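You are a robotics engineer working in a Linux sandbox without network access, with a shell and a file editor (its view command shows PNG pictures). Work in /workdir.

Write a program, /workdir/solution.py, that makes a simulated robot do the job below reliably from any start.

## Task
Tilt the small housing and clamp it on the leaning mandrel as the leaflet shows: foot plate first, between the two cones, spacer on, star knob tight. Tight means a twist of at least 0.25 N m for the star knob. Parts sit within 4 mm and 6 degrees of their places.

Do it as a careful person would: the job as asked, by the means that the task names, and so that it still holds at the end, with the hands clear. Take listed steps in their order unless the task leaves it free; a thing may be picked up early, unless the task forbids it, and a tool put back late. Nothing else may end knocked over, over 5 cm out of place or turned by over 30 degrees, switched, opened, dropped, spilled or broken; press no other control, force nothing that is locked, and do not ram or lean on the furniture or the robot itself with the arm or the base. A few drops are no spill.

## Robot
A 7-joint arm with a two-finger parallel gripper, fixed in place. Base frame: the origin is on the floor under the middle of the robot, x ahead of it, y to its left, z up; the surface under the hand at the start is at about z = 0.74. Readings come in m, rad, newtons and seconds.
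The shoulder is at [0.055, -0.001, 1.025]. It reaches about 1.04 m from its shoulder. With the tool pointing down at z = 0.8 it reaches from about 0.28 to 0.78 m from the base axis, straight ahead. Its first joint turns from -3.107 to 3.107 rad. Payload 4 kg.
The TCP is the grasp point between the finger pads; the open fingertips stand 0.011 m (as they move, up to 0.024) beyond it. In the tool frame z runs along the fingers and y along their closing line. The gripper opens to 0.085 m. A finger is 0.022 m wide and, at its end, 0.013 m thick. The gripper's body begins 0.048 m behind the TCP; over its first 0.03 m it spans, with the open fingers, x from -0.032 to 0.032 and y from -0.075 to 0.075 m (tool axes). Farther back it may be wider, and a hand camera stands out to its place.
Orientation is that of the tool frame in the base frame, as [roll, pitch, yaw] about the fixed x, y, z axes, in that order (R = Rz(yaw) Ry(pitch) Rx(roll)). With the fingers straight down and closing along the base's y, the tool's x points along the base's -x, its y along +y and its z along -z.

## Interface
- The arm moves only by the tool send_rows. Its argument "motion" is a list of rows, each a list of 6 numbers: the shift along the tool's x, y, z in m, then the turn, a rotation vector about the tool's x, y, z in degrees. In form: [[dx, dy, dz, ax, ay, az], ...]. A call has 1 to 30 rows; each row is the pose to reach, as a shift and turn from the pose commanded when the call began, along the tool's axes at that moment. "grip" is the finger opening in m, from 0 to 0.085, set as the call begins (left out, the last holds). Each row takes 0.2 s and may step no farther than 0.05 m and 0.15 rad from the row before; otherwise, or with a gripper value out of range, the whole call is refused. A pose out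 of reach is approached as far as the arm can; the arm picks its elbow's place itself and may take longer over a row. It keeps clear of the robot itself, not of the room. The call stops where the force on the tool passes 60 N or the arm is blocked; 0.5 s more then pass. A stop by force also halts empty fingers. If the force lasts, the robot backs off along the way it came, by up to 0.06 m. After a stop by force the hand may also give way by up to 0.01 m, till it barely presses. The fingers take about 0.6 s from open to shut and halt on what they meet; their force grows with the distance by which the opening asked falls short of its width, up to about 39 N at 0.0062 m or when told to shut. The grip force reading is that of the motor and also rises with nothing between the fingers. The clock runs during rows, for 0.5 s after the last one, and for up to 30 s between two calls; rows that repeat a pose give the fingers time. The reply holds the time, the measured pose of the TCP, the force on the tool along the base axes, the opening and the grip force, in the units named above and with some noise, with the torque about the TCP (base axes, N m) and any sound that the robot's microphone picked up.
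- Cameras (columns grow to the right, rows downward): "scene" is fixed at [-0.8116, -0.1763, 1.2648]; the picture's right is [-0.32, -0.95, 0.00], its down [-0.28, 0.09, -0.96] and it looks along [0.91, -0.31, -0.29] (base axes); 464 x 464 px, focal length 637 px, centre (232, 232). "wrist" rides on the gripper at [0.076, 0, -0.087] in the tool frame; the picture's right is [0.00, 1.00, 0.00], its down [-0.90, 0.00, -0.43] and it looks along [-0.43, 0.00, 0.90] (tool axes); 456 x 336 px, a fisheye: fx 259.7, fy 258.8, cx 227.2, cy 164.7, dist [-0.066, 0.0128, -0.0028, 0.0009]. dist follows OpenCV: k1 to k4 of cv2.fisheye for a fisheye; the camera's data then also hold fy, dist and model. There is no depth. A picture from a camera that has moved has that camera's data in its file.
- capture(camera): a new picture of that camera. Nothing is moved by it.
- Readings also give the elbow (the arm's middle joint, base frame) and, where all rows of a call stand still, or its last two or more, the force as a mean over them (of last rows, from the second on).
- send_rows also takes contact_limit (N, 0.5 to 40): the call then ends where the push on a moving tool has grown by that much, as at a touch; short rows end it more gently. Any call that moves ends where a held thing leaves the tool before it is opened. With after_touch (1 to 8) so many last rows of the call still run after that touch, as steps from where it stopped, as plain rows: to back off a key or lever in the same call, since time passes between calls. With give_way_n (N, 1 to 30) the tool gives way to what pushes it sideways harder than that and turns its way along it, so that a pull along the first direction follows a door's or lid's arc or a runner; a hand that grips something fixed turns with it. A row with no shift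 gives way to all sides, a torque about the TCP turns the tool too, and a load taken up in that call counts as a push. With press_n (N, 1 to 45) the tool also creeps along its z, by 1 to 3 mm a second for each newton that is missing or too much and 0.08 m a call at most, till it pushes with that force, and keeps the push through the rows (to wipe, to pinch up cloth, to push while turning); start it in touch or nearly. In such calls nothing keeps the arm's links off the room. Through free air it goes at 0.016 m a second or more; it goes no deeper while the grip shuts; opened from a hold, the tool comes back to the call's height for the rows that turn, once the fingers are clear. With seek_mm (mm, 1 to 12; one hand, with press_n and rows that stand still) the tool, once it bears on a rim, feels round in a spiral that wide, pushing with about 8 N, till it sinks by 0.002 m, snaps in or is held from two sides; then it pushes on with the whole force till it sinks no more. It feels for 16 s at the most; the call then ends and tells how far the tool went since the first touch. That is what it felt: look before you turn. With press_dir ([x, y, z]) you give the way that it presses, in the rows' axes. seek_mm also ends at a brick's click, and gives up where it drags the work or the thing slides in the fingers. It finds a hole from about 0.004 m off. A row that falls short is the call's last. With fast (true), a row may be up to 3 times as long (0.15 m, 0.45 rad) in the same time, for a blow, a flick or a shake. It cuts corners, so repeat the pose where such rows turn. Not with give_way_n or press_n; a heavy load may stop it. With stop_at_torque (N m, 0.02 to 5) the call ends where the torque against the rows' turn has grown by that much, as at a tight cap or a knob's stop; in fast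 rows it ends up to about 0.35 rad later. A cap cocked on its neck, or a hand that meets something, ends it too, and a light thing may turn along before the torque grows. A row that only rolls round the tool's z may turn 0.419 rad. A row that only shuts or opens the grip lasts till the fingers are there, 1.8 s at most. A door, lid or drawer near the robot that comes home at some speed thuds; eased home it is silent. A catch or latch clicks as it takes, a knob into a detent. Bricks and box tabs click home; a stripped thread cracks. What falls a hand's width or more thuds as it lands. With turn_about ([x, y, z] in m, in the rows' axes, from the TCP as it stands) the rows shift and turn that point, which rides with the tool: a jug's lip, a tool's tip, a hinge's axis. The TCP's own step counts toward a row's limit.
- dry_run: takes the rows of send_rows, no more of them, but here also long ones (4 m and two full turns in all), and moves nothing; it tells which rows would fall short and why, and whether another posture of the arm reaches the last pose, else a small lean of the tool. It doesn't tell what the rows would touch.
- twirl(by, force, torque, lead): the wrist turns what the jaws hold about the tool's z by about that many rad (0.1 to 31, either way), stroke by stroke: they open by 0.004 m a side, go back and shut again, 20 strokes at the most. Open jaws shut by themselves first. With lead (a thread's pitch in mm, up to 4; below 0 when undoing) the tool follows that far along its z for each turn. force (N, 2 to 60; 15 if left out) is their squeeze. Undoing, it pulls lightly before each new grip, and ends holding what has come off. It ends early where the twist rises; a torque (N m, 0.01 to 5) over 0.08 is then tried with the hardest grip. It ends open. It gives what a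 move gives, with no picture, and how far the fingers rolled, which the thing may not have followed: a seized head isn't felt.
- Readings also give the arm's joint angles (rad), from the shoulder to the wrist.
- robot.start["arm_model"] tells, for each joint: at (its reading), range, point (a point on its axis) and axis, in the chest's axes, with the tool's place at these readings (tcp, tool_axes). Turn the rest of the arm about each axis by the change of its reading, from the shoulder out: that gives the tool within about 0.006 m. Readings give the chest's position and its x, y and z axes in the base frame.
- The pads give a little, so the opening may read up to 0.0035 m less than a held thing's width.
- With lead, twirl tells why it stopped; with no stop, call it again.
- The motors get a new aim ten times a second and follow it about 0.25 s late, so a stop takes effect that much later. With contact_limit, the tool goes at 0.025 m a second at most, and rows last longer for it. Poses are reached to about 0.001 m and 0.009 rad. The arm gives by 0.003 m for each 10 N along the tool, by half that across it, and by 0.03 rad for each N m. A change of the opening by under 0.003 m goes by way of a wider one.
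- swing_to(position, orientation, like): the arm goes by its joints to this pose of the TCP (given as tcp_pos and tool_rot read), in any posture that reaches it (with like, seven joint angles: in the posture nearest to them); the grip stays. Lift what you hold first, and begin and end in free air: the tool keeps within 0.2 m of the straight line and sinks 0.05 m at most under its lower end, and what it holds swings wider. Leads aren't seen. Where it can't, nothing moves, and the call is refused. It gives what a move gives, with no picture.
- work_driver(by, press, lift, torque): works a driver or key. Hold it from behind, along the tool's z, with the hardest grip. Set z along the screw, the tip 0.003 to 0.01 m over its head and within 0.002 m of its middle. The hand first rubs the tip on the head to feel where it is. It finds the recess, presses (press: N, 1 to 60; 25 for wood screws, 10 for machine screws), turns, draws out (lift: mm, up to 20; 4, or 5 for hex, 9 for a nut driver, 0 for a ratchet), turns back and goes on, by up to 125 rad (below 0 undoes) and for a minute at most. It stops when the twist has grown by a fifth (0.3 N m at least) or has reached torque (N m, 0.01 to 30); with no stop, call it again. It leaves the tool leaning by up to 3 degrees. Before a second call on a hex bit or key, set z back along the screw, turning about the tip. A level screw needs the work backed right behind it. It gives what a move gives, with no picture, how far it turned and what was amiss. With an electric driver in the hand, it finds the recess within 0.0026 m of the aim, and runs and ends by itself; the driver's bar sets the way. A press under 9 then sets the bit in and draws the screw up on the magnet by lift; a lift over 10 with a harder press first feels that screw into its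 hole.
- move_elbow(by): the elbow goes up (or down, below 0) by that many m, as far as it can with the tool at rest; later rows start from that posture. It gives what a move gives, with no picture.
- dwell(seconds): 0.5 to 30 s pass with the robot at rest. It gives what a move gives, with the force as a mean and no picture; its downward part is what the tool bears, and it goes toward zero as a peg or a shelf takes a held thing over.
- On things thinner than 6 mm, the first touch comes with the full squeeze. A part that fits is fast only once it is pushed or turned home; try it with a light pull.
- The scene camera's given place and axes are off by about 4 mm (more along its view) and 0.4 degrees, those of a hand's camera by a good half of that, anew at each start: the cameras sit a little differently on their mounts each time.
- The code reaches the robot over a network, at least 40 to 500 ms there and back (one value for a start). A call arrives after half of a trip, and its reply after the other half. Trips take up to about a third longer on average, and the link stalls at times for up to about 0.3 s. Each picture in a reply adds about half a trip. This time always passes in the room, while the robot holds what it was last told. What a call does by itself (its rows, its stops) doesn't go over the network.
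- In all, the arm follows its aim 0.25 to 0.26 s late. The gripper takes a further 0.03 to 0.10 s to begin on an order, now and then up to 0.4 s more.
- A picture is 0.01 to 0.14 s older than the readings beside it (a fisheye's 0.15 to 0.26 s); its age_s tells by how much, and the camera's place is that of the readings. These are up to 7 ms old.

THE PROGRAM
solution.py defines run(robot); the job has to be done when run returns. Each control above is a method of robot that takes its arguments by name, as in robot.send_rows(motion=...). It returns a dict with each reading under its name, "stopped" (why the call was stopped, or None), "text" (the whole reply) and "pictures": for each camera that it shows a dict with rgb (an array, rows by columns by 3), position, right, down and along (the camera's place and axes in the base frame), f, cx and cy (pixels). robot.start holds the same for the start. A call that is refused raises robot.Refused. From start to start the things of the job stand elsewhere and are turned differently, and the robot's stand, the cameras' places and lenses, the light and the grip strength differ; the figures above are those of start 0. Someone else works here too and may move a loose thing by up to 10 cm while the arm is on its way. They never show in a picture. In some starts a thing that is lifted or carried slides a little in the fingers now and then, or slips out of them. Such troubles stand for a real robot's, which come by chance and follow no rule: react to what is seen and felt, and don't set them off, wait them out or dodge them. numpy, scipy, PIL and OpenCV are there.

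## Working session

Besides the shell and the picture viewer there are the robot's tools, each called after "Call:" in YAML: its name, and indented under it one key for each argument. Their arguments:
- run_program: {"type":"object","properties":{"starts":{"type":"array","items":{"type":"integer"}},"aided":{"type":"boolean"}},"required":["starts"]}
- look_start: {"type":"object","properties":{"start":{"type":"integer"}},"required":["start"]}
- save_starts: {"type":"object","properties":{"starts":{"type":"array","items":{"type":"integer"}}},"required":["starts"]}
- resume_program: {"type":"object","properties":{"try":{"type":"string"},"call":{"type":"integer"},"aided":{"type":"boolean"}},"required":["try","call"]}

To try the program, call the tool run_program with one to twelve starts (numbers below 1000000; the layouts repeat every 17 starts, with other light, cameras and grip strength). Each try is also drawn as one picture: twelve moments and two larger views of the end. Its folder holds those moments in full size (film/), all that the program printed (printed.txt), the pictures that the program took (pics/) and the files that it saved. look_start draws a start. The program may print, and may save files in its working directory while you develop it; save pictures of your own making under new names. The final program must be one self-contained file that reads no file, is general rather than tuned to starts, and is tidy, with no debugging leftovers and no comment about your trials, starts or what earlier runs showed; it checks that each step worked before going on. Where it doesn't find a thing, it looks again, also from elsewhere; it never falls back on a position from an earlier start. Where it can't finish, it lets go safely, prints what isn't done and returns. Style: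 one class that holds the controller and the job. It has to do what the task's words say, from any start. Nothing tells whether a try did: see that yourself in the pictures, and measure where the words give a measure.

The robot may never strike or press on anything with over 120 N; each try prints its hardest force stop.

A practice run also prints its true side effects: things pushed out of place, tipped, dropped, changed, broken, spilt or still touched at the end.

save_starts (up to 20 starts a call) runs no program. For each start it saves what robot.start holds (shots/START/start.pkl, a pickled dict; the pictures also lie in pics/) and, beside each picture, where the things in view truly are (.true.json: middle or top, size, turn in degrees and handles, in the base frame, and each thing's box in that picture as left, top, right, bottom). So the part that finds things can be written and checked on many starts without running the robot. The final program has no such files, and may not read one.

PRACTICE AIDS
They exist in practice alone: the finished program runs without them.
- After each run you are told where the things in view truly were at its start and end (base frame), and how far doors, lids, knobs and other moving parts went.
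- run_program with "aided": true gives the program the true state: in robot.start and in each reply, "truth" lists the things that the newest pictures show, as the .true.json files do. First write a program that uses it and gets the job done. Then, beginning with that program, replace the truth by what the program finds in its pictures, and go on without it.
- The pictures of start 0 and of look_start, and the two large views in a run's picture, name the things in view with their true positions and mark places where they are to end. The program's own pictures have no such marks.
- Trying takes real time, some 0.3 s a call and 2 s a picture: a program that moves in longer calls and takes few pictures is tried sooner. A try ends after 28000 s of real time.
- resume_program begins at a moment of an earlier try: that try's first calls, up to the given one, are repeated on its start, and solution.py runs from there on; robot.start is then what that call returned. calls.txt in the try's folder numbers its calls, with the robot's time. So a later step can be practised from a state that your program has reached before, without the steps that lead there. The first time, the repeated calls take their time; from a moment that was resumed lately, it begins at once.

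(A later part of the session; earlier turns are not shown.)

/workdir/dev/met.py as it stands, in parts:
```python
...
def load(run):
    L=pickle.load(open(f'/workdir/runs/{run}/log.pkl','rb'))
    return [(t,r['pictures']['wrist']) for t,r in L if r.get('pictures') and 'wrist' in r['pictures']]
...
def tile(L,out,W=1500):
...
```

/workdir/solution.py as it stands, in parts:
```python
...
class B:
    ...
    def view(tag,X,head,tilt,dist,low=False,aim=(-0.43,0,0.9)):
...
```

View /workdir/dev/b.png

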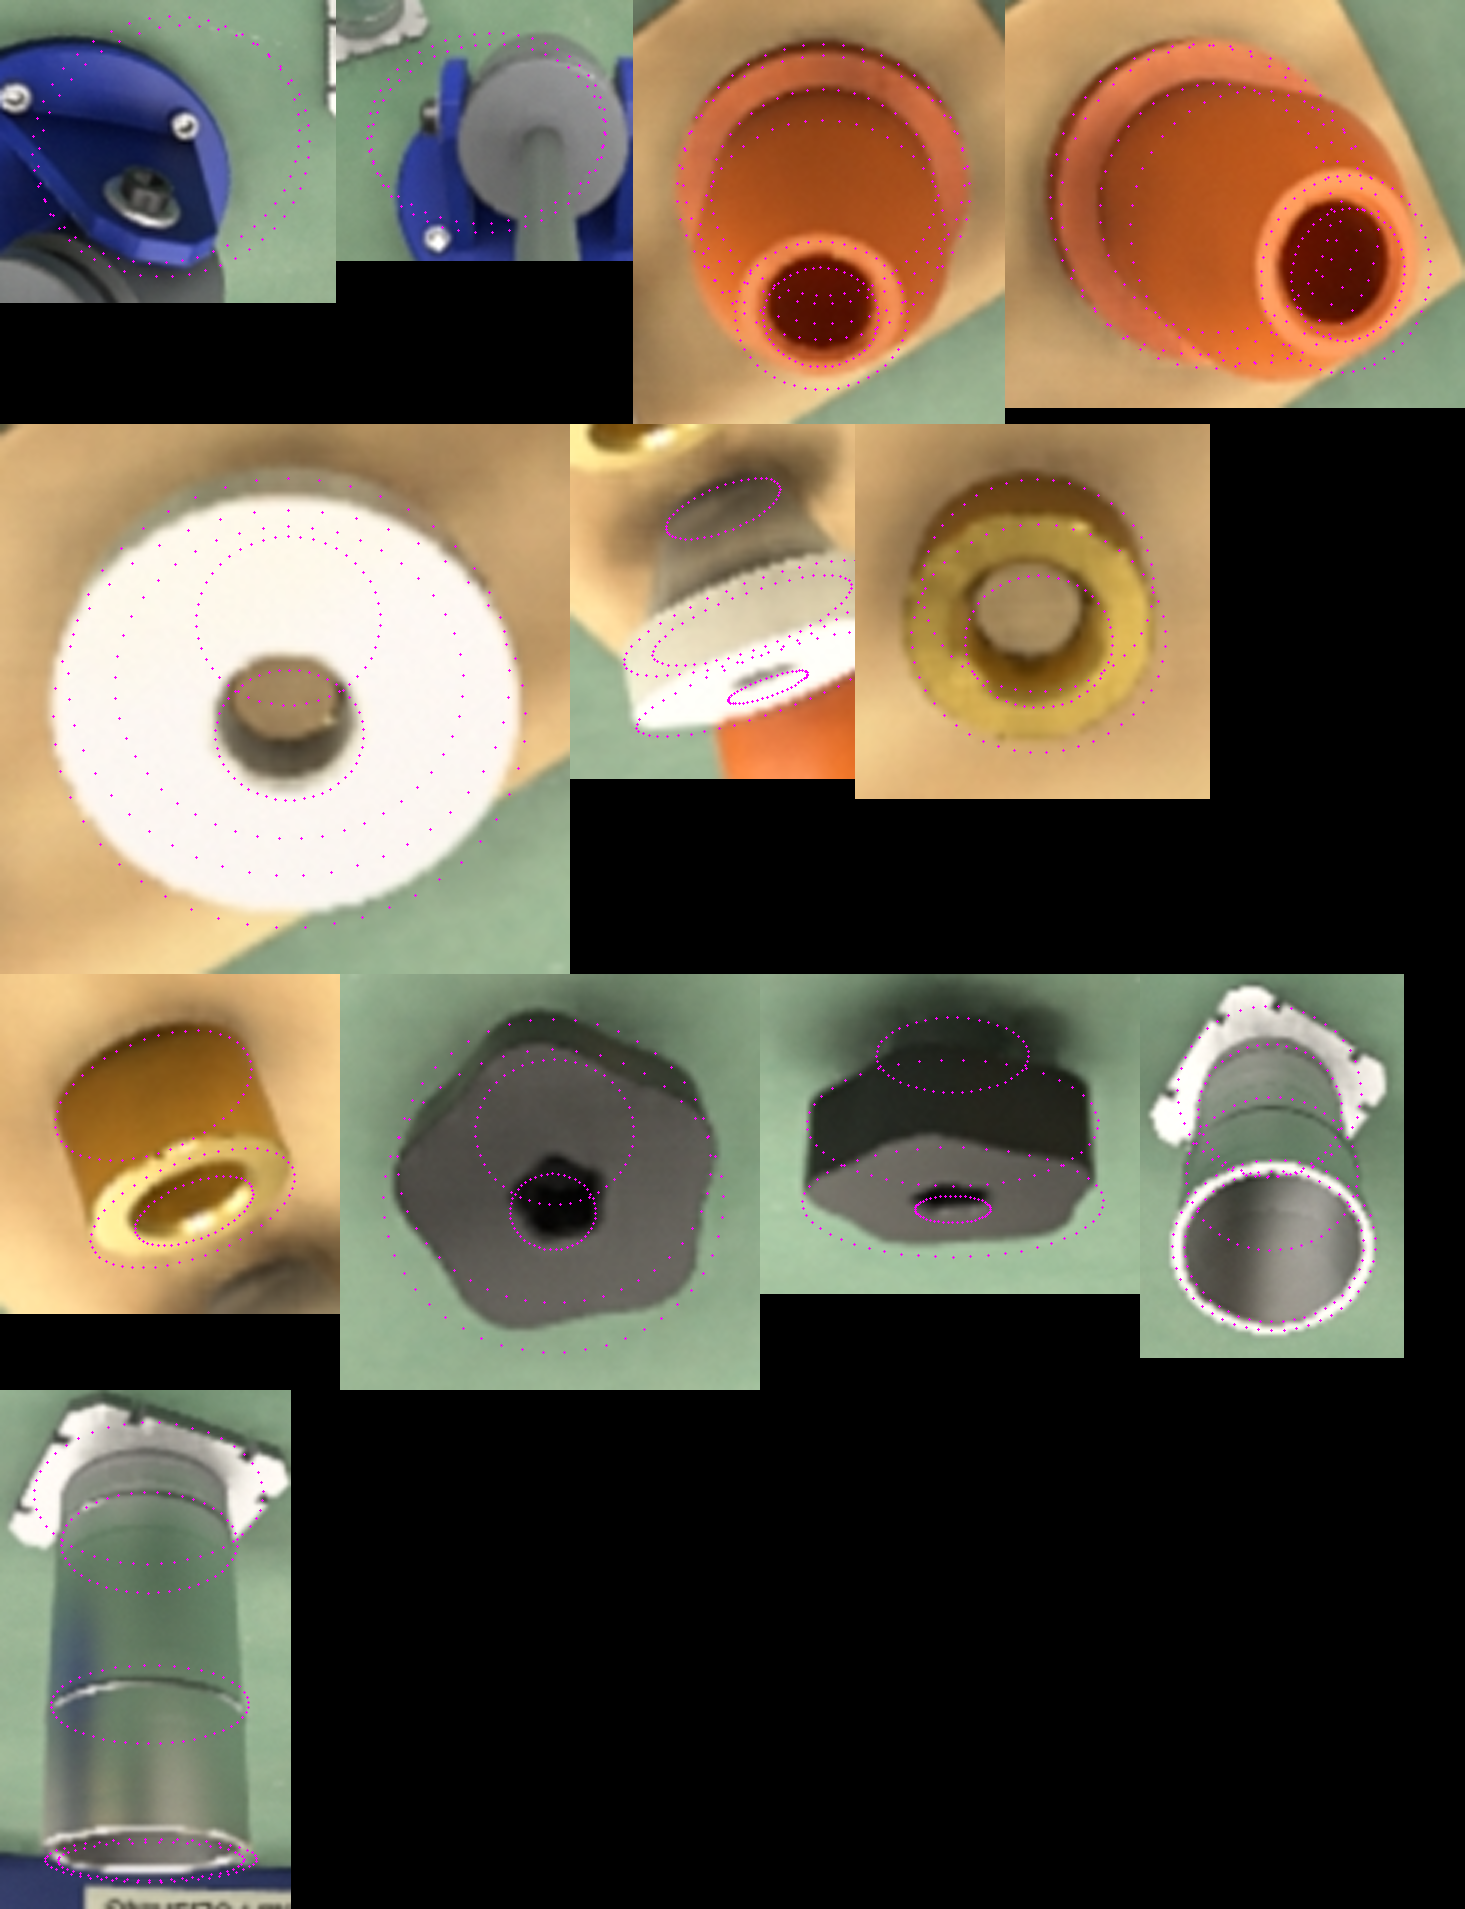

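```bash
cd /workdir/dev; cat > vis.py <<'EOF'
from types import SimpleNamespace as Record

import cv2
import numpy as np
from scipy.spatial.transform import Rotation

MM = 1e-3
UP = np.array([0.0, 0.0, 1.0])


def unit(v):
    v = np.asarray(v, float)
    return v / np.linalg.norm(v, axis=-1, keepdims=True)


def turn(rotvec):
    return Rotation.from_rotvec(rotvec).as_matrix()


def rotvec(matrix):
    return Rotation.from_matrix(matrix).as_rotvec()


def level(angle):
    return np.array([np.cos(angle), np.sin(angle), 0.0])


def frame(z, towards):
    """Axes with the given z, and x as near to `towards` as it can be."""
    z = unit(z)
    x = unit(towards - z * np.dot(towards, z))
    return np.column_stack([x, np.cross(z, x), z])


def loop(xy, height):
    """Points and tangents of a closed level curve (given in mm)."""
    points = np.column_stack([xy, np.full(len(xy), height)]) * MM
    return points, unit(np.roll(points, -1, 0) - np.roll(points, 1, 0))


def circle(radius, height, count=40):
    a = np.linspace(0, 2 * np.pi, count, endpoint=False)
    return loop(radius * np.column_stack([np.cos(a), np.sin(a)]), height)


def solid(profile, bore, curves, walls):
    """A turned body: outer profile (radius, height), bore radius, its sharp edges and
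    the stretches of wall whose silhouette can be seen, all in mm."""
    profile = np.array(profile, float) * MM
    flank = []
    for (r0, h0), (r1, h1) in walls:
        count = max(2, int(abs(h1 - h0) / 3))
        for t in (np.arange(count) + 0.5) / count:
            flank.append([(r0 + t * (r1 - r0)) * MM, (h0 + t * (h1 - h0)) * MM, (r1 - r0) / (h1 - h0)])
    return Record(radii=profile[:, 0], heights=profile[:, 1] + 1e-7 * np.arange(len(profile)), bore=bore * MM,
                  points=np.vstack([c[0] for c in curves]), tangents=np.vstack([c[1] for c in curves]),
                  flank=np.array(flank).reshape(-1, 3))


def hidden_by(shape, points, eye):
    """Which points the shape hides from the eye; all in the shape's own frame."""
    ray = unit(eye - points)
    middle = UP * (shape.heights[0] + shape.heights[-1]) / 2
    size = np.hypot(shape.radii.max(), (shape.heights[-1] - shape.heights[0]) / 2)
    nearest = np.sum((middle - points) * ray, axis=1)
    first, last = np.maximum(nearest - size, 0), np.maximum(nearest + size, 0)
    steps = first[:, None] + (last - first)[:, None] * np.linspace(0.08, 1, 40) ** 1.6
    q = points[:, None] + ray[:, None] * steps[..., None]
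    r, h, skin = np.hypot(q[..., 0], q[..., 1]), q[..., 2], 0.25 * MM
    outer = np.minimum(np.interp(h - skin, shape.heights, shape.radii, 0, 0),
                       np.interp(h + skin, shape.heights, shape.radii, 0, 0))
    return ((r < outer - skin) & (r > shape.bore + skin)).any(axis=1)


def outline(shape, eye):
    """Visible edge points of a shape with their tangents, in its own frame."""
    r, h, slope = shape.flank.T
    cosine = (r + slope * (eye[2] - h)) / max(np.hypot(eye[0], eye[1]), 1e-6)
    seen = np.abs(cosine) < 0.9
    points, tangents = [shape.points], [shape.tangents]
    for side in (-1, 1):
        a = np.arctan2(eye[1], eye[0]) + side * np.arccos(cosine[seen])
        out = np.column_stack([np.cos(a), np.sin(a), np.zeros(len(a))])
        points.append(out * r[seen, None] + UP * h[seen, None])
        tangents.append(unit(out * slope[seen, None] + UP))
    points, tangents = np.vstack(points), np.vstack(tangents)
    keep = ~hidden_by(shape, points, eye)
    return points[keep], tangents[keep]


def camera_pose(view, mount):
    return view.position + view.axes @ mount[:3], view.axes @ turn(mount[3:])


def project(view, points, mount):
    position, axes = camera_pose(view, mount)
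    c = (points - position) @ axes
    r = np.hypot(c[..., 0], c[..., 1]) + 1e-12
    angle = np.arctan2(r, c[..., 2])
    if view.dist is None:
        reach = np.tan(np.minimum(angle, 1.5))
    else:
        reach = angle * np.polyval([*view.dist[::-1], 1.0], np.minimum(angle, 1.5) ** 2)
    return view.centre + view.focal * c[..., :2] * (reach / r)[..., None]


def sample(image, pixels):
    """Bilinear look-up; zero outside the picture."""
    flat = pixels.reshape(-1, 2).astype(np.float32)
    count = len(flat)
    flat = np.vstack([flat, np.zeros((-count % 512 or 512, 2), np.float32)]).reshape(-1, 512, 2)
    values = cv2.remap(image, flat, None, cv2.INTER_LINEAR)
    return values.reshape(-1, *image.shape[2:])[:count].reshape(*pixels.shape[:-1], *image.shape[2:])


def nearest_edges(view, pixels, normals, reach):
    """Offset (px) along each normal to the likeliest edge, and how far to trust it."""
    offsets = np.arange(-np.ceil(reach) - 1.5, np.ceil(reach) + 1.6, 0.5)
    line = pixels[:, None] + normals[:, None] * offsets[:, None]
    along = normals[:, None, ::-1] * [1.2, -1.2]
    colour = sum(sample(view.image, line + k * along) for k in (-1, 0, 1)) / 3
    slope = np.linalg.norm(colour[:, 2:] - colour[:, :-2], axis=2)
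    offsets = offsets[1:-1]
    peak = (slope[:, 1:-1] >= slope[:, :-2]) & (slope[:, 1:-1] > slope[:, 2:])
    merit = peak * np.sqrt(slope[:, 1:-1]) * np.exp(-0.5 * (offsets[1:-1] / (0.7 * reach)) ** 2)
    k, rows = merit.argmax(axis=1) + 1, np.arange(len(pixels))
    before, top, after = slope[rows, k - 1], slope[rows, k], slope[rows, k + 1]
    shift = offsets[k] + 0.25 * (before - after) / np.minimum(before - 2 * top + after, -1e-6)
    trust = np.clip((top - 3) / 12, 0, 1) * (merit.max(axis=1) > 0)
    return np.clip(shift, -reach - 2, reach + 2), trust


def match(view, bodies, mount, reach, others=()):
    """Pairs the visible edge points of the bodies (shape, origin, axes) with edges of the picture."""
    eye = camera_pose(view, mount)[0]
    pairs = []
    for index, (shape, origin, axes) in enumerate(bodies):
        local, tangents = outline(shape, (eye - origin) @ axes)
        points = origin + local @ axes.T
        pixels = project(view, points, mount)
        along = project(view, points + 0.1 * MM * tangents @ axes.T, mount) - pixels
        keep = sample(view.free, pixels) > 0.99
        for other, at, turned in [*bodies[:index], *bodies[index + 1:], *others]:
            keep &= ~hidden_by(other, (points - at) @ turned, (eye - at) @ turned)
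        if keep.any():
            normals = unit(along[keep] + 1e-12)[:, ::-1] * [1, -1]
            shift, trust = nearest_edges(view, pixels[keep], normals, reach)
            pairs.append(Record(view=view, body=index, local=local[keep], normals=normals, trust=trust,
                                pixels=pixels[keep] + normals * shift[:, None]))
    return pairs


def fit(place, start, spread, views, reaches=(8, 5, 3, 2, 1.5, 1.5), others=()):
    """Fits parameters to the edges in the views. place(x) gives the bodies and the camera's
    mounting error; `spread` is how far each parameter may be from `start`."""
    start, spread = np.array(start, float), np.array(spread, float)
    x = start.copy()

    def misses(values):
        bodies, mount = place(values)
        return np.concatenate([np.sum(p.normals * (project(
            p.view, bodies[p.body][1] + p.local @ bodies[p.body][2].T, mount) - p.pixels), axis=1) for p in pairs])

    for reach in reaches:
        pairs = [p for view in views for p in match(view, *place(x), reach, others)]
        if not pairs:
            return Record(x=start, support=0.0, count=0, sigma=spread, pairs=[])
        trust = np.concatenate([p.trust for p in pairs])
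        miss = misses(x)
        jacobian = np.column_stack([(misses(x + 1e-3 * step) - miss) / 1e-3 for step in np.diag(spread)])
        step = np.zeros(len(x))
        for _ in range(6):
            weight = trust / (1 + ((miss + jacobian @ step) / (0.3 * reach)) ** 2) ** 2
            normal = jacobian.T @ (jacobian * weight[:, None]) + np.eye(len(x))
            step = -np.linalg.solve(normal, jacobian.T @ (weight * miss) + (x - start) / spread)
        x = x + step * spread
    support = float(np.mean(trust * (np.abs(misses(x)) < 1.0)))
    return Record(x=x, support=support, count=len(trust), pairs=pairs,
                  sigma=spread * np.sqrt(np.diag(np.linalg.inv(normal))))
EOF
cat > met2.py <<'EOF'
from vis import *
import pickle
from met import tile,load
def mkview(p):
    im=cv2.GaussianBlur(p['rgb'].astype(np.float32),(0,0),0.6)
    free=np.zeros(im.shape[:2],np.float32); free[4:-4,4:-4]=1
    if 'dist' in p:
        cv2.fillPoly(free,[np.array([[0,336],[0,262],[70,240],[118,194],[142,194],[148,235],[125,290],[135,305],[320,305],[330,290],[306,235],[312,194],[338,194],[385,240],[456,262],[456,336]])],0)
    return Record(image=im,rgb=p['rgb'],free=free,position=np.array(p['position']),axes=np.array([p['right'],p['down'],p['along']]).T,
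        focal=np.array([p['f'],p.get('fy',p['f'])]),centre=np.array([p['cx'],p['cy']]),dist=p.get('dist'))
def draw(view,bodies,mount,sc=4,pad=8,others=()):
    pairs=match(view,bodies,mount,1.5,others)
    if not pairs: return np.zeros((10,10,3),np.uint8)
    P=np.vstack([project(view,bodies[p.body][1]+p.local@bodies[p.body][2].T,mount) for p in pairs])
    x0,y0=np.maximum(P.min(0)-pad,0).astype(int); x1,y1=(P.max(0)+pad).astype(int)
    im=cv2.resize(np.ascontiguousarray(view.rgb[y0:y1,x0:x1,::-1]),None,fx=sc,fy=sc,interpolation=cv2.INTER_CUBIC)
    for q in P: cv2.circle(im,tuple(np.round((q-[x0,y0]+0.5)*sc-0.5).astype(int)),1,(255,0,255),-1)
    return im
def ringfit(pairs,bodies,mount,b):
    """per-ring radius and height corrections"""
    out={}
    for p in pairs:
        if p.body!=b: continue
        _,o,A=bodies[b]
        f=lambda L: np.sum(p.normals*(project(p.view,o+L@A.T,mount)-p.pixels),1)
        m=f(p.local); rad=unit(p.local*[1,1,0])
        J=np.c_[f(p.local+rad*1e-3)-m,f(p.local+UP*1e-3)-m]
        for L,j,mm,t in zip(p.local,J,m,p.trust):
            out.setdefault((round(np.hypot(L[0],L[1])*1e3,1),round(L[2]*1e3,1)),[]).append([*j,mm,t])
    for k,v in sorted(out.items(),key=lambda kv:kv[0][::-1]):
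        v=np.array(v)
        if len(v)<25: continue
        d=np.zeros(2)
        for _ in range(8):
            w=v[:,3]/(1+((v[:,2]+v[:,:2]@d)/0.6)**2)
            d=-np.linalg.solve(v[:,:2].T@(v[:,:2]*w[:,None])+0.05*np.eye(2),v[:,:2].T@(w*v[:,2]))
        print('  ring',k,len(v),'->',(np.array(k)+d).round(2),'w %.2f'%w.mean())
EOF
cat > m3.py <<'EOF'
from met2 import *
np.set_printoptions(suppress=True,linewidth=150)
A=[mkview(p) for t,p in load('003_start2')];Bb=[mkview(p) for t,p in load('004_start2')]
V=A[1:]+Bb[1:6]
ORANGE=solid([(28,0),(28,8),(21.5,8),(21.5,32),(18.5,44),(13,54)],8.4,[circle(28,0),circle(28,8),circle(21.5,8),circle(12.5,54),circle(8.4,54)],[((21.5,14),(21.5,32))])
WHITE=solid([(13,0),(22,22),(28,22),(28,34)],8.4,[circle(28,22),circle(28,34),circle(8.4,34)],[((13,0),(22,22))])
BRASS=solid([(15,0),(15,16)],8.4,[circle(15,0),circle(15,16),circle(8.6,16)],[((15,0),(15,16))])
HOUS=solid([(25,0),(25,110)],22,[circle(25,110),circle(22,110)],[((25,25),(25,108))])
SHAFT=solid([(32.5,-8),(32.5,0),(8,0),(8,145),(6,148),(6,162)],-1,[circle(32.5,0,60),circle(5.5,162,30),circle(8,145,30)],[((8,5),(8,144)),((6,149),(6,160))])
BASE=solid([(65,0),(65,12)],-1,[circle(65,12,90)],[])
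T=[[0.301,0.25,0.749],[0.367,0.201,0.749],[0.438,0.149,0.749],[0.181,0.615,0.74]]
I=np.eye(3)
def place(x):
    b=[(s,np.array(t)+[x[6+2*i],x[7+2*i],0],I) for i,(s,t) in enumerate(zip((ORANGE,WHITE,BRASS,HOUS),T))]
    a=level(x[17])*np.cos(x[18])+UP*np.sin(x[18])
    b.append((SHAFT,x[14:17],frame(a,UP)))
    b.append((BASE,np.array([x[19],x[20],0.74]),I))
    return b,x[:6]
x0=[0]*14+[0.3323,0.4761,0.8403,np.radians(-75.4),np.radians(40.6),0.3235,0.503]
sp=[0.003]*3+[0.005]*3+[0.0003]*8+[0.005]*3+[0.03,0.03,0.01,0.01]
r=fit(place,x0,sp,V,(10,8,6,4,3,2,2,1.5,1.5))
print((r.x[:14]*1e3).round(2),r.x[14:17].round(4),np.degrees(r.x[17:19]).round(2),r.x[19:].round(4),r.support)
b,m=place(r.x)
pairs=[p for v in V for p in match(v,b,m,3)]
for i in range(6): print(i); ringfit(pairs,b,m,i)
tile([draw(v,b[4:],m,3) for v in (Bb[3],Bb[4],Bb[5],A[2])]+[draw(A[7],b[:1],m),draw(A[6],b[:1],m),draw(Bb[1],b[1:3],m),draw(Bb[2],b[3:4],m,3)],'b.png')
pickle.dump(r.x,open('x2.pkl','wb'))
EOF
time python3 m3.py
```

```text
[ 0.66  1.79 -1.25 -0.94 -1.56  0.96  0.5   0.26  0.29  0.04  0.19 -0.4   0.19  0.02] [0.3322 0.4749 0.8431] [-75.05  40.36] [0.3218 0.499 ] 0.6665239930152893
0
  ring (np.float64(28.0), np.float64(0.0)) 164 -> [28.11  0.14] w 0.74
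  ring (np.float64(21.5), np.float64(8.0)) 172 -> [21.39  9.24] w 0.74
  ring (np.float64(28.0), np.float64(8.0)) 246 -> [28.07  9.22] w 0.59
  ring (np.float64(8.4), np.float64(54.0)) 372 -> [ 8.27 52.49] w 0.71
  ring (np.float64(12.5), np.float64(54.0)) 358 -> [12.62 54.14] w 0.64
1
  ring (np.float64(28.0), np.float64(22.0)) 179 -> [28.09 22.73] w 0.61
  ring (np.float64(8.4), np.float64(34.0)) 348 -> [ 8.05 33.36] w 0.66
  ring (np.float64(28.0), np.float64(34.0)) 346 -> [28.13 34.01] w 0.69
2
  ring (np.float64(15.0), np.float64(0.0)) 172 -> [14.84  1.16] w 0.76
  ring (np.float64(8.6), np.float64(16.0)) 293 -> [ 8.22 16.12] w 0.61
  ring (np.float64(15.0), np.float64(16.0)) 308 -> [14.84 16.47] w 0.63
3
  ring (np.float64(22.0), np.float64(110.0)) 298 -> [ 22.36 110.03] w 0.44
  ring (np.float64(25.0), np.float64(110.0)) 298 -> [ 24.05 110.19] w 0.47
4
  ring (np.float64(32.5), np.float64(0.0)) 449 -> [32.72  0.6 ] w 0.52
  ring (np.float64(8.0), np.float64(145.0)) 141 -> [  7.81 144.2 ] w 0.45
  ring (np.float64(5.5), np.float64(162.0)) 169 -> [  4.73 161.84] w 0.56
5
  ring (np.float64(65.0), np.float64(12.0)) 768 -> [64.93 12.62] w 0.24
real	0m4.170s
user	0m5.014s
sys	0m0.153s
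```

View /workdir/dev/b.png

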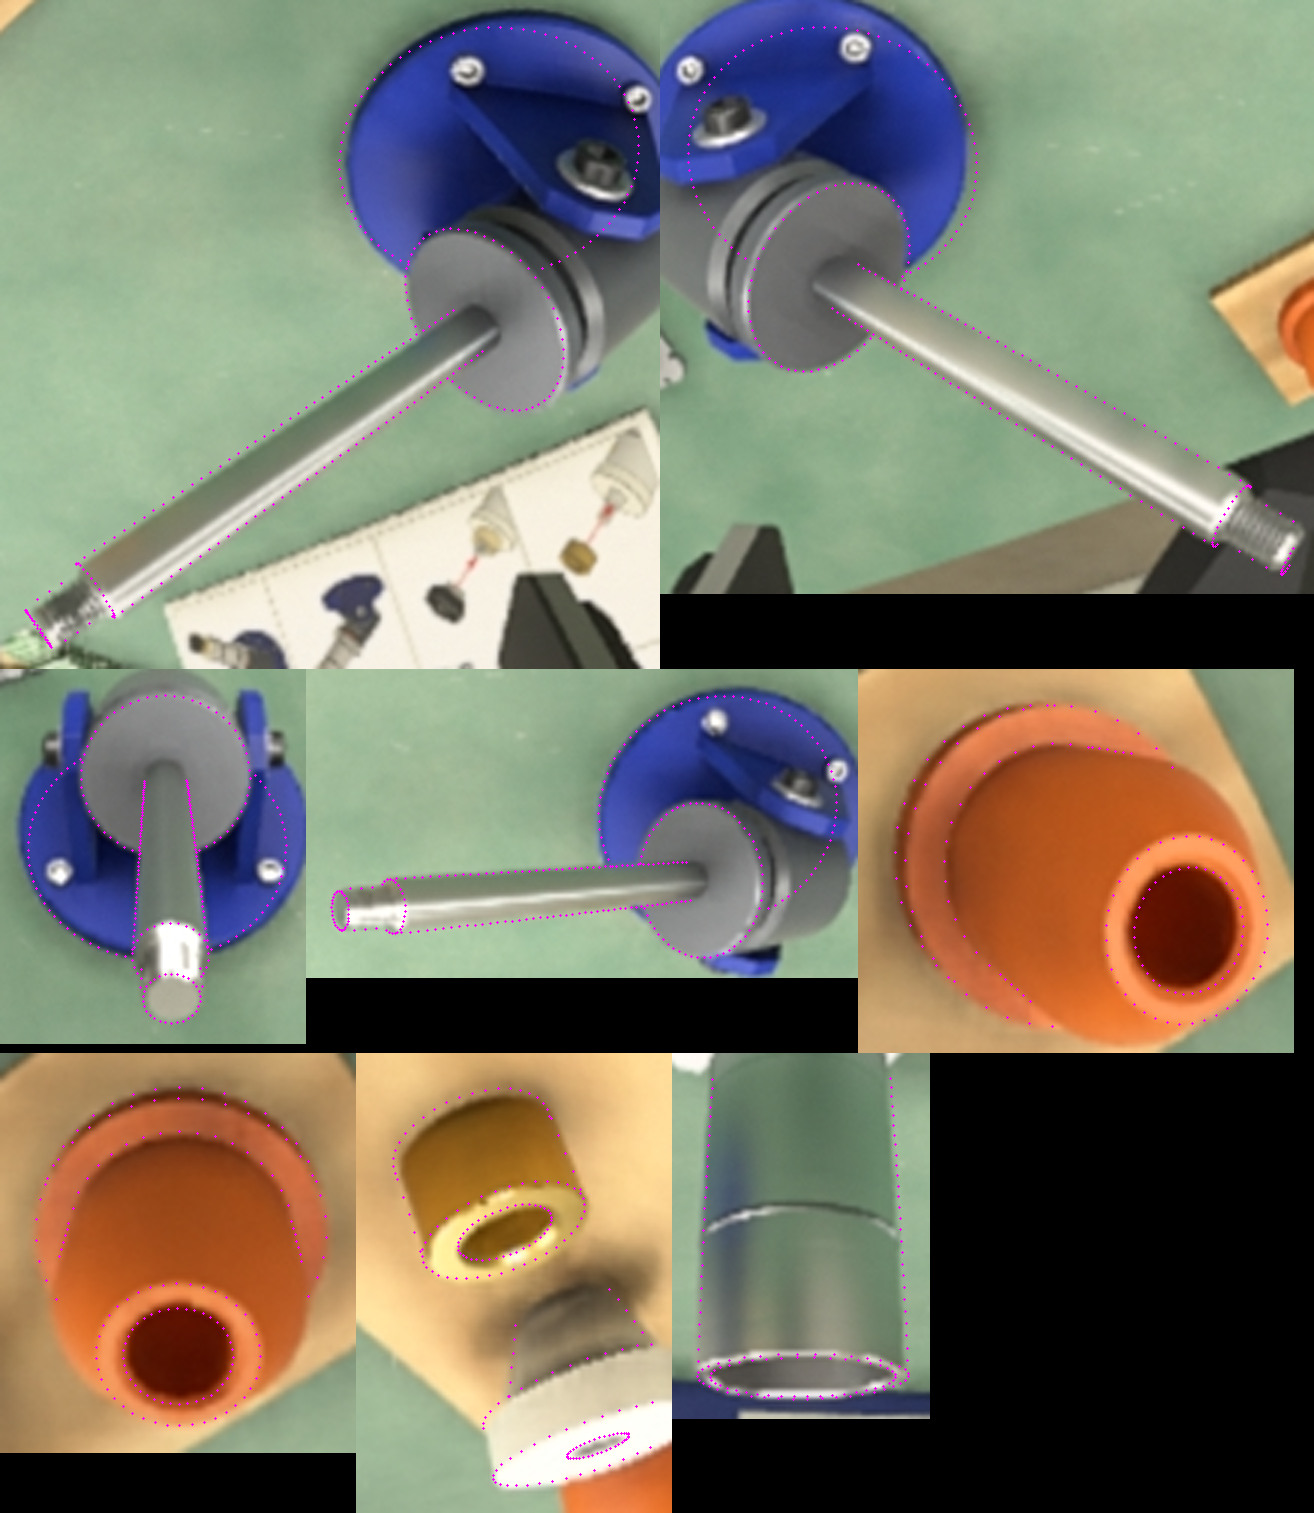

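```bash
cd /workdir; cat > dev/kin.py <<'EOF'


def arm_chain(start):
    """The arm's joints in the base frame, from the model that comes with the first reading."""
    model, chest, axes = start["arm_model"], np.array(start["chest position"]), np.array(start["chest axes"]).T
    return Record(at=np.array(model["at"]), range=np.array(model["range"]),
                  points=chest + np.array(model["point"]) @ axes.T, axes=unit(np.array(model["axis"]) @ axes.T),
                  tcp=chest + axes @ model["tcp"], tool=axes @ np.array(model["tool_axes"]).T)


def forward(chain, joints):
    """TCP, tool axes, and each joint's point and axis at these joint angles."""
    turned, shift, points, axes = np.eye(3), np.zeros(3), [], []
    for point, axis, own in zip(chain.points, chain.axes, turn(chain.axes * (joints - chain.at)[:, None])):
        points.append(turned @ point + shift)
        axes.append(turned @ axis)
        turned = turned @ own
        shift = points[-1] - turned @ point
    return turned @ chain.tcp + shift, turned @ chain.tool, np.array(points), np.array(axes)


def inverse(chain, position, axes, joints):
    """Joint angles near the given ones that reach a pose, kept away from their limits; or None."""
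    low, high = chain.range.T
    for _ in range(60):
        tcp, tool, points, hinges = forward(chain, joints)
        error = np.concatenate([position - tcp, 0.3 * rotvec(axes @ tool.T)])
        jacobian = np.vstack([np.cross(hinges, tcp - points).T, 0.3 * hinges.T])
        inverse_map = jacobian.T @ np.linalg.inv(jacobian @ jacobian.T + 1e-4 * np.eye(6))
        relief = np.maximum(low + 0.4 - joints, 0) - np.maximum(joints - high + 0.4, 0)
        relief[2] -= 0.1 * joints[2]
        relief -= inverse_map @ jacobian @ relief
        step = inverse_map @ error + 0.5 * relief
        if np.linalg.norm(error) < 5e-4 and np.abs(step).max() < 0.01:
            break
        joints = np.clip(joints + step / max(1.0, np.abs(step).max() / 0.35), low, high)
    return joints if np.linalg.norm(error) < 2e-3 else None
EOF
cat > dev/x0.py <<'EOF'


import pickle
class B:
    def __init__(s,robot):
        s.r=robot; s.last=robot.start; s.log=[('start',robot.start)]; s.chain=arm_chain(robot.start)
    def pose(s):
        return np.array(s.last['tcp_pos']),Rotation.from_euler('xyz',s.last['tool_rot']).as_matrix()
    def q(s): return np.array(s.last['joint angles'])
    def go(s,p,R,step=0.04,hold=0,**kw):
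        for _ in range(5):
            p0,R0=s.pose(); d=R0.T@(p-p0); w=rotvec(R0.T@R)
            n=max(1,int(np.ceil(max(np.linalg.norm(d)/step,np.linalg.norm(w)/0.13))))
            rows=[list(d*k/n)+list(np.degrees(w)*k/n) for k in range(1,min(n,30-hold)+1)]
            s.last=s.r.send_rows(motion=rows+[rows[-1]]*hold,**kw)
            if s.last['stopped']: print('STOP',s.last['stopped']); break
            if n<=30-hold: break
        return s.last
    def err(s,p,R,tag=''):
        p0,R0=s.pose(); print(tag,s.last['time'],((p0-p)*1e3).round(2),(rotvec(R0@R.T)*1e3).round(1),s.last['contact_force'],s.last['torque'],s.last['opening'],s.last['grip_force'])
    def dwell(s,t=0.5):
        s.last=s.r.dwell(seconds=t); return s.last
    def grip(s,g):
        s.last=s.r.send_rows(motion=[[0]*6],grip=g); print('grip',g,s.last['opening'],s.last['grip_force'],s.last['contact_force'],s.last['stopped'])
    def snap(s,tag,cam='wrist'):
        r=s.r.capture(camera=cam); r.update({k:v for k,v in s.last.items() if k not in r})
        s.log.append((tag,r)); s.save(); return r
    def swing(s,p,R,seed=None):
        az=np.arctan2(p[1],p[0]); best=None
        for q7 in (0,-2,2):
            q=inverse(s.chain,p,R,np.array([az,0.5,0,1.6,0,1.0,q7]))
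            if q is not None and (best is None or np.abs(q[[2,4,6]]).sum()<np.abs(best[[2,4,6]]).sum()): best=q
        s.last=s.r.swing_to(position=list(p),orientation=list(Rotation.from_matrix(R).as_euler('xyz')),like=list(best))
        print('swing',best.round(2),s.last['joint angles'],s.last['stopped'])
    def save(s):
        pickle.dump(s.log,open('log.pkl','wb'))
EOF
cat dev/vis.py dev/kin.py dev/x0.py > solution.py; cat >> solution.py <<'EOF'
def run(robot):
    np.set_printoptions(suppress=True,linewidth=150)
    b=B(robot)
    root=np.array([0.3322,0.4749,0.8431]); a=level(np.radians(-75.05))*np.cos(np.radians(40.36))+UP*np.sin(np.radians(40.36))
    R=frame(-a,UP); p=root+a*0.25
    b.swing(p+UP*0.05,R)
    b.err(p+UP*0.05,R,'swing')
    print((forward(b.chain,b.q())[0]-b.pose()[0]).round(4))
    for k in range(3): b.dwell(); b.err(p+UP*0.05,R,'dwell')
    b.go(p,R); b.err(p,R,'go')
    for k in range(4): b.dwell(); b.err(p,R,'dwell')
    for k in range(3):
        b.go(p,R,hold=2); b.err(p,R,'fix')
    print(b.last['text'])
    b.snap('axial')
    for k in range(8):
        b.last=robot.send_rows(motion=[[0.0003,0,0,0,0,0]]*3); b.err(p,R,'step')
    for k in range(8):
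        b.last=robot.send_rows(motion=[[-0.0003,0,0,0,0,0]]*3); b.err(p,R,'back')
    for k in range(3):
        b.last=robot.send_rows(motion=[[0,0,0.02,0,0,0]]*3); b.err(p-a*0.02*(k+1),R,'in')
    b.snap('near')
    for roll in (0.7,-0.7,-1.4):
        Rr=R@turn([0,0,roll]); b.go(root+a*0.2,Rr,hold=2); b.err(root+a*0.2,Rr,'roll'); b.snap('roll'); print(b.q())
    b.snap('scene','scene')
EOF
```

```text
(no output)
```

Call:
run_program:
  starts: [2]
  aided: true

```text
start 2: the program ran to its end; ended at 46 s after 40 calls; force stops 0; side effects: none; picture: runs/005_start2/film.png
truly, at the start (base frame, m): orange cone middle [0.301, 0.25, 0.776], turned -37.0 degrees; small housing middle [0.181, 0.615, 0.795], turned 125.0 degrees; white cone middle [0.367, 0.201, 0.766], turned -37.0 degrees; brass spacer middle [0.438, 0.149, 0.757], turned -37.0 degrees; star knob middle [0.551, 0.202, 0.754], turned -133.0 degrees; peg board middle [0.369, 0.199, 0.757], turned -37.0 degrees
truly, at the end (base frame, m): orange cone middle [0.301, 0.25, 0.776], turned -37.0 degrees; small housing middle [0.181, 0.615, 0.795], turned 125.0 degrees; white cone middle [0.367, 0.201, 0.766], turned -37.0 degrees; brass spacer middle [0.438, 0.149, 0.757], turned -37.0 degrees; star knob middle [0.551, 0.202, 0.754], turned -133.0 degrees; peg board middle [0.369, 0.199, 0.757], turned -37.0 degrees
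e: [-0.01, -0.02, 0.0]
opening: 0.0856
grip_force: 0.0
joint angles: [0.086, 0.377, -0.099, 1.934, -0.935, 1.152, 2.197]
elbow: [0.2137, 0.0087, 1.4177]
joints allow a turn about the tool's z of: [5.411, -0.873]
chest position: [-0.0005, -0.001, 1.0254]
chest axes: [[1.0, 0.0, 0.0], [0.0, 1.0, 0.0], [0.0, 0.0, 1.0]]
step 16.5 [-0.54  0.35  0.  ] [0.3 1.2 0.5] [-0.6, -0.7, 1.0] [0.01, 0.01, 0.02] 0.0856 0.1
step 17.7 [-0.54  0.35  0.  ] [0.3 1.2 0.5] [0.2, 0.4, 0.1] [-0.01, -0.03, 0.0] 0.0856 0.0
step 18.9 [-0.54  0.35  0.  ] [0.3 1.2 0.5] [0.1, -1.3, 0.8] [0.0, 0.0, -0.01] 0.0856 0.0
step 20.0 [-0.54  0.35  0.  ] [0.3 1.2 0.5] [0.5, 0.5, -0.2] [-0.04, 0.01, 0.0] 0.0856 0.0
step 21.2 [-1.84  0.05  0.7 ] [ 0.5  0.4 -0.4] [0.4, 0.5, 0.5] [-0.02, -0.03, -0.02] 0.0856 0.1
step 22.3 [-1.84  0.05  0.7 ] [0.3 1.2 0.5] [-0.3, -0.2, -0.7] [-0.05, -0.01, 0.01] 0.0856 0.0
step 23.6 [-2.24  0.45  2.4 ] [0.3 1.2 0.5] [-0.1, 0.7, -0.3] [0.01, 0.02, 0.02] 0.0856 0.1
step 24.7 [-2.24  0.45  2.4 ] [0.3 1.2 0.5] [-0.8, 0.0, -0.4] [-0.04, -0.03, 0.01] 0.0856 0.1
back 25.9 [-2.24  0.45  2.4 ] [0.3 1.2 0.5] [0.0, -0.7, 0.7] [0.01, 0.02, 0.0] 0.0856 0.1
back 27.1 [-2.24  0.45  2.4 ] [0.3 1.2 0.5] [-0.2, -0.3, 0.6] [0.0, -0.01, 0.02] 0.0856 0.1
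back 28.2 [-2.04  0.45  0.5 ] [0.3 1.2 0.5] [-1.1, -0.1, -0.2] [0.02, 0.02, 0.02] 0.0856 0.1
back 29.5 [-2.14  0.45  0.5 ] [0.3 1.2 0.5] [-0.3, -0.4, 0.1] [-0.04, 0.0, 0.03] 0.0856 0.1
back 30.7 [-2.14  0.45  0.5 ] [0.3 1.2 0.5] [0.1, -0.8, -0.6] [-0.04, 0.02, 0.03] 0.0856 0.1
back 31.8 [-1.74 -0.15 -0.5 ] [0.3 1.2 0.5] [-0.1, 0.4, 0.2] [0.01, 0.0, 0.01] 0.0856 0.1
back 33.0 [-1.64 -0.15 -0.4 ] [0.3 1.2 0.5] [-0.5, -0.5, 0.5] [-0.04, -0.04, 0.01] 0.0856 0.0
back 34.1 [-1.64 -0.15 -0.5 ] [0.3 1.2 0.5] [-0.4, -0.6, -0.3] [0.0, 0.03, -0.01] 0.0856 0.0
in 35.3 [-1.31 -0.87 -0.15] [ 0.3  1.2 -1.5] [-1.0, 1.0, 0.5] [0.03, 0.0, -0.05] 0.0856 0.0
in 36.5 [-1.38 -0.8  -1.29] [1.1 2.  0.3] [-0.3, 0.5, 1.0] [0.0, 0.0, 0.02] 0.0856 0.0
in 37.7 [-0.55 -1.12 -0.64] [ 0.5  0.5 -2.3] [-0.3, 0.0, -0.6] [0.01, 0.03, 0.0] 0.0856 0.1
roll 39.9 [-1.12 -0.66  1.38] [-0.9 -7.5 -4.1] [-0.6, -0.4, -0.1] [0.03, -0.01, 0.0] 0.0856 0.0
[ 0.215  0.426 -0.059  1.986 -1.04   1.04   1.567]
roll 43.1 [ 0.38  0.04 -1.52] [-0.8  0.2  2.5] [-0.2, -0.2, 0.4] [0.01, 0.02, 0.0] 0.0856 0.1
[ 0.049  0.457 -0.284  1.969 -0.965  0.965  2.901]
roll 45.5 [-0.32  0.24  0.98] [1.  3.3 0.7] [0.1, 0.2, 0.4] [0.02, 0.03, 0.02] 0.0856 0.1
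[-0.454  0.716 -1.094  1.953 -0.379  0.646  3.065]
```

```bash
cd /workdir; cat $(ls -d runs/*/ | tail -1)printed.txt
```

```text
swing [ 0.09  0.3  -0.09  1.85 -0.9   1.25  2.07] [0.093, 0.302, -0.086, 1.848, -0.897, 1.257, 2.068] None
swing 3.4 [-0.14 -0.95 -0.4 ] [ 0.2  1.8 -0.7] [0.1, -0.6, 0.2] [0.02, 0.02, 0.01] 0.0856 0.0
[-0.0009  0.0003  0.0012]
dwell 4.4 [-0.24 -0.65 -0.5 ] [-0.8  1.5  2.3] [-0.3, 0.0, -0.8] [0.03, -0.02, -0.01] 0.0856 0.1
dwell 5.5 [-0.24 -0.65 -0.5 ] [-0.8  1.5  2.3] [0.4, -0.1, -0.3] [0.01, -0.02, -0.04] 0.0856 0.0
dwell 6.5 [-0.24 -0.65 -0.5 ] [-0.8  1.5  2.3] [0.7, -0.5, -1.0] [-0.01, -0.03, 0.0] 0.0856 0.1
go 7.5 [ 2.96  0.95 -0.1 ] [ 2.3  1.7 -1.5] [-0.2, 0.0, 0.2] [0.02, -0.02, 0.0] 0.0856 0.0
dwell 8.6 [2.76 1.05 0.4 ] [ 0.5  0.4 -0.4] [-0.2, 0.6, 0.5] [0.01, 0.02, 0.0] 0.0856 0.1
dwell 9.6 [2.76 1.05 0.4 ] [0.3 1.2 0.5] [-0.2, -1.1, -1.1] [0.01, 0.02, 0.02] 0.0856 0.2
dwell 10.7 [2.76 1.05 0.4 ] [0.3 1.2 0.5] [-0.3, 0.2, 0.2] [-0.01, 0.0, -0.01] 0.0856 0.0
dwell 11.7 [2.76 1.05 0.3 ] [0.3 1.2 0.5] [0.1, 0.4, -0.1] [0.01, -0.02, 0.01] 0.0856 0.0
fix 12.9 [-0.54  0.25  0.  ] [ 0.5  0.4 -0.4] [0.0, -0.3, 0.1] [-0.01, -0.02, -0.02] 0.0856 0.1
fix 14.0 [-0.54  0.35  0.  ] [0.3 1.2 0.5] [0.6, -0.8, 1.2] [0.01, 0.01, 0.0] 0.0856 0.0
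fix 15.2 [-0.54  0.35  0.  ] [0.3 1.2 0.5] [-0.2, -0.7, -0.8] [-0.01, -0.02, 0.0] 0.0856 0.0
time: 15.2
tcp_pos: [0.3808, 0.2912, 1.005]
tool_rot: [-3.14, -0.867, 1.831]
contact_force: [-0.2, -0.7, -0.8]
mean force: [0.02, -0.08, 0.56]
torque: [-0.01, -0.02, 0.0]
opening: 0.0856
grip_force: 0.0
joint angles: [0.086, 0.377, -0.099, 1.934, -0.935, 1.152, 2.197]
elbow: [0.2137, 0.0087, 1.4177]
joints allow a turn about the tool's z of: [5.411, -0.873]
chest position: [-0.0005, -0.001, 1.0254]
chest axes: [[1.0, 0.0, 0.0], [0.0, 1.0, 0.0], [0.0, 0.0, 1.0]]
step 16.5 [-0.54  0.35  0.  ] [0.3 1.2 0.5] [-0.6, -0.7, 1.0] [0.01, 0.01, 0.02] 0.0856 0.1
step 17.7 [-0.54  0.35  0.  ] [0.3 1.2 0.5] [0.2, 0.4, 0.1] [-0.01, -0.03, 0.0] 0.0856 0.0
step 18.9 [-0.54  0.35  0.  ] [0.3 1.2 0.5] [0.1, -1.3, 0.8] [0.0, 0.0, -0.01] 0.0856 0.0
step 20.0 [-0.54  0.35  0.  ] [0.3 1.2 0.5] [0.5, 0.5, -0.2] [-0.04, 0.01, 0.0] 0.0856 0.0
step 21.2 [-1.84  0.05  0.7 ] [ 0.5  0.4 -0.4] [0.4, 0.5, 0.5] [-0.02, -0.03, -0.02] 0.0856 0.1
step 22.3 [-1.84  0.05  0.7 ] [0.3 1.2 0.5] [-0.3, -0.2, -0.7] [-0.05, -0.01, 0.01] 0.0856 0.0
step 23.6 [-2.24  0.45  2.4 ] [0.3 1.2 0.5] [-0.1, 0.7, -0.3] [0.01, 0.02, 0.02] 0.0856 0.1
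step 24.7 [-2.24  0.45  2.4 ] [0.3 1.2 0.5] [-0.8, 0.0, -0.4] [-0.04, -0.03, 0.01] 0.0856 0.1
back 25.9 [-2.24  0.45  2.4 ] [0.3 1.2 0.5] [0.0, -0.7, 0.7] [0.01, 0.02, 0.0] 0.0856 0.1
back 27.1 [-2.24  0.45  2.4 ] [0.3 1.2 0.5] [-0.2, -0.3, 0.6] [0.0, -0.01, 0.02] 0.0856 0.1
back 28.2 [-2.04  0.45  0.5 ] [0.3 1.2 0.5] [-1.1, -0.1, -0.2] [0.02, 0.02, 0.02] 0.0856 0.1
back 29.5 [-2.14  0.45  0.5 ] [0.3 1.2 0.5] [-0.3, -0.4, 0.1] [-0.04, 0.0, 0.03] 0.0856 0.1
back 30.7 [-2.14  0.45  0.5 ] [0.3 1.2 0.5] [0.1, -0.8, -0.6] [-0.04, 0.02, 0.03] 0.0856 0.1
back 31.8 [-1.74 -0.15 -0.5 ] [0.3 1.2 0.5] [-0.1, 0.4, 0.2] [0.01, 0.0, 0.01] 0.0856 0.1
back 33.0 [-1.64 -0.15 -0.4 ] [0.3 1.2 0.5] [-0.5, -0.5, 0.5] [-0.04, -0.04, 0.01] 0.0856 0.0
back 34.1 [-1.64 -0.15 -0.5 ] [0.3 1.2 0.5] [-0.4, -0.6, -0.3] [0.0, 0.03, -0.01] 0.0856 0.0
in 35.3 [-1.31 -0.87 -0.15] [ 0.3  1.2 -1.5] [-1.0, 1.0, 0.5] [0.03, 0.0, -0.05] 0.0856 0.0
in 36.5 [-1.38 -0.8  -1.29] [1.1 2.  0.3] [-0.3, 0.5, 1.0] [0.0, 0.0, 0.02] 0.0856 0.0
in 37.7 [-0.55 -1.12 -0.64] [ 0.5  0.5 -2.3] [-0.3, 0.0, -0.6] [0.01, 0.03, 0.0] 0.0856 0.1
roll 39.9 [-1.12 -0.66  1.38] [-0.9 -7.5 -4.1] [-0.6, -0.4, -0.1] [0.03, -0.01, 0.0] 0.0856 0.0
[ 0.215  0.426 -0.059  1.986 -1.04   1.04   1.567]
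roll 43.1 [ 0.38  0.04 -1.52] [-0.8  0.2  2.5] [-0.2, -0.2, 0.4] [0.01, 0.02, 0.0] 0.0856 0.1
[ 0.049  0.457 -0.284  1.969 -0.965  0.965  2.901]
roll 45.5 [-0.32  0.24  0.98] [1.  3.3 0.7] [0.1, 0.2, 0.4] [0.02, 0.03, 0.02] 0.0856 0.1
[-0.454  0.716 -1.094  1.953 -0.379  0.646  3.065]
```

```bash
cd /workdir; cat >> dev/x0.py <<'EOF'
ROOT=np.array([0.3322,0.4749,0.8431]); AX=level(np.radians(-75.05))*np.cos(np.radians(40.36))+UP*np.sin(np.radians(40.36))
RM=frame(-AX,UP)
T={'orange':[0.3015,0.2503,0.749],'white':[0.3673,0.201,0.749],'brass':[0.4382,0.1486,0.749],'housing':[0.1812,0.615,0.74],'knob':[0.551,0.202,0.74]}
def rep(b,tag):
    p,R=b.pose(); l=b.last
    f=np.array(l.get('mean force',l['contact_force']))
    print(tag,'t',l['time'],'pos',((p-ROOT)@RM*[1e3,1e3,-1e3]).round(1),'rot',np.degrees(rotvec(RM.T@R)).round(1),'F',(f@RM).round(1),'T',(np.array(l['torque'])@RM).round(2),l['opening'],l['grip_force'],l['stopped'])
def exact(b,p,R):
    b.go(p,R,hold=1)
    for _ in range(3):
        if np.linalg.norm(b.pose()[0]-p)<0.0008: break
        b.go(p,R,hold=1)
def pick(b,name,h,yaw,op):
    R=frame(-UP,level(yaw)); p=np.array(T[name])+UP*h
    b.swing(np.array([p[0],p[1],1.05]),R)
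    b.go(p+UP*0.06,R,grip=op); b.dwell(); b.snap('pre '+name)
    exact(b,p,R); b.err(p,R,'at'); b.grip(0); b.dwell(); b.err(p,R,'held')
    b.go(p+UP*0.05,R,step=0.01); b.dwell(); b.err(p,R,'lift'); b.snap('held '+name)
    b.go(np.array([p[0],p[1],1.08]),R)
def truth(b,tag='x'):
    r=b.snap(tag,'scene')
    for t in r['truth']:
        if 'board' not in t['name'] and 'leaf' not in t['name']: print('   ',t['name'],((np.array(t['centre'])-ROOT)@RM*[1e3,1e3,-1e3]).round(1),t['tilt'],t['yaw'])
EOF
cat dev/vis.py dev/kin.py dev/x0.py > solution.py; cat >> solution.py <<'EOF'
def run(robot):
    np.set_printoptions(suppress=True,linewidth=150)
    b=B(robot); H=0.038
    pick(b,'orange',H,np.radians(-37),0.075)
    b.swing(ROOT+AX*(0.19+H)+UP*0.06,RM)
    exact(b,ROOT+AX*(0.175+H),RM); b.dwell(); rep(b,'before'); b.snap('before')
    for d in (0.155,0.14,0.12,0.09):
        b.last=robot.send_rows(motion=[[0,0,(b.pose()[0]-ROOT)@AX-d-H,0,0,0]],contact_limit=15); rep(b,'in'); b.dwell(); rep(b,'  dw')
    b.snap('on')
    w=b.last['opening']
    b.grip(w+0.0005); rep(b,'light')
    b.last=robot.send_rows(motion=[[0,0,0,0,-5*k,0] for k in range(1,11)],turn_about=[0,0,0.011],contact_limit=15); rep(b,'pivot'); b.dwell(); rep(b,'  dw')
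    b.snap('pivot'); truth(b)
    for k in range(5):
        R=b.pose()[1]
        b.last=robot.send_rows(motion=[list(-AX@R*0.02)+[0,0,0]],contact_limit=10); rep(b,'down')
        if b.last['stopped']: break
    b.dwell(); rep(b,'  dw'); b.snap('down'); truth(b)
    b.grip(0.07); p,R=b.pose(); b.go(p+UP*0.15,R); b.snap('after'); truth(b)
EOF
```

```text
(no output)
```

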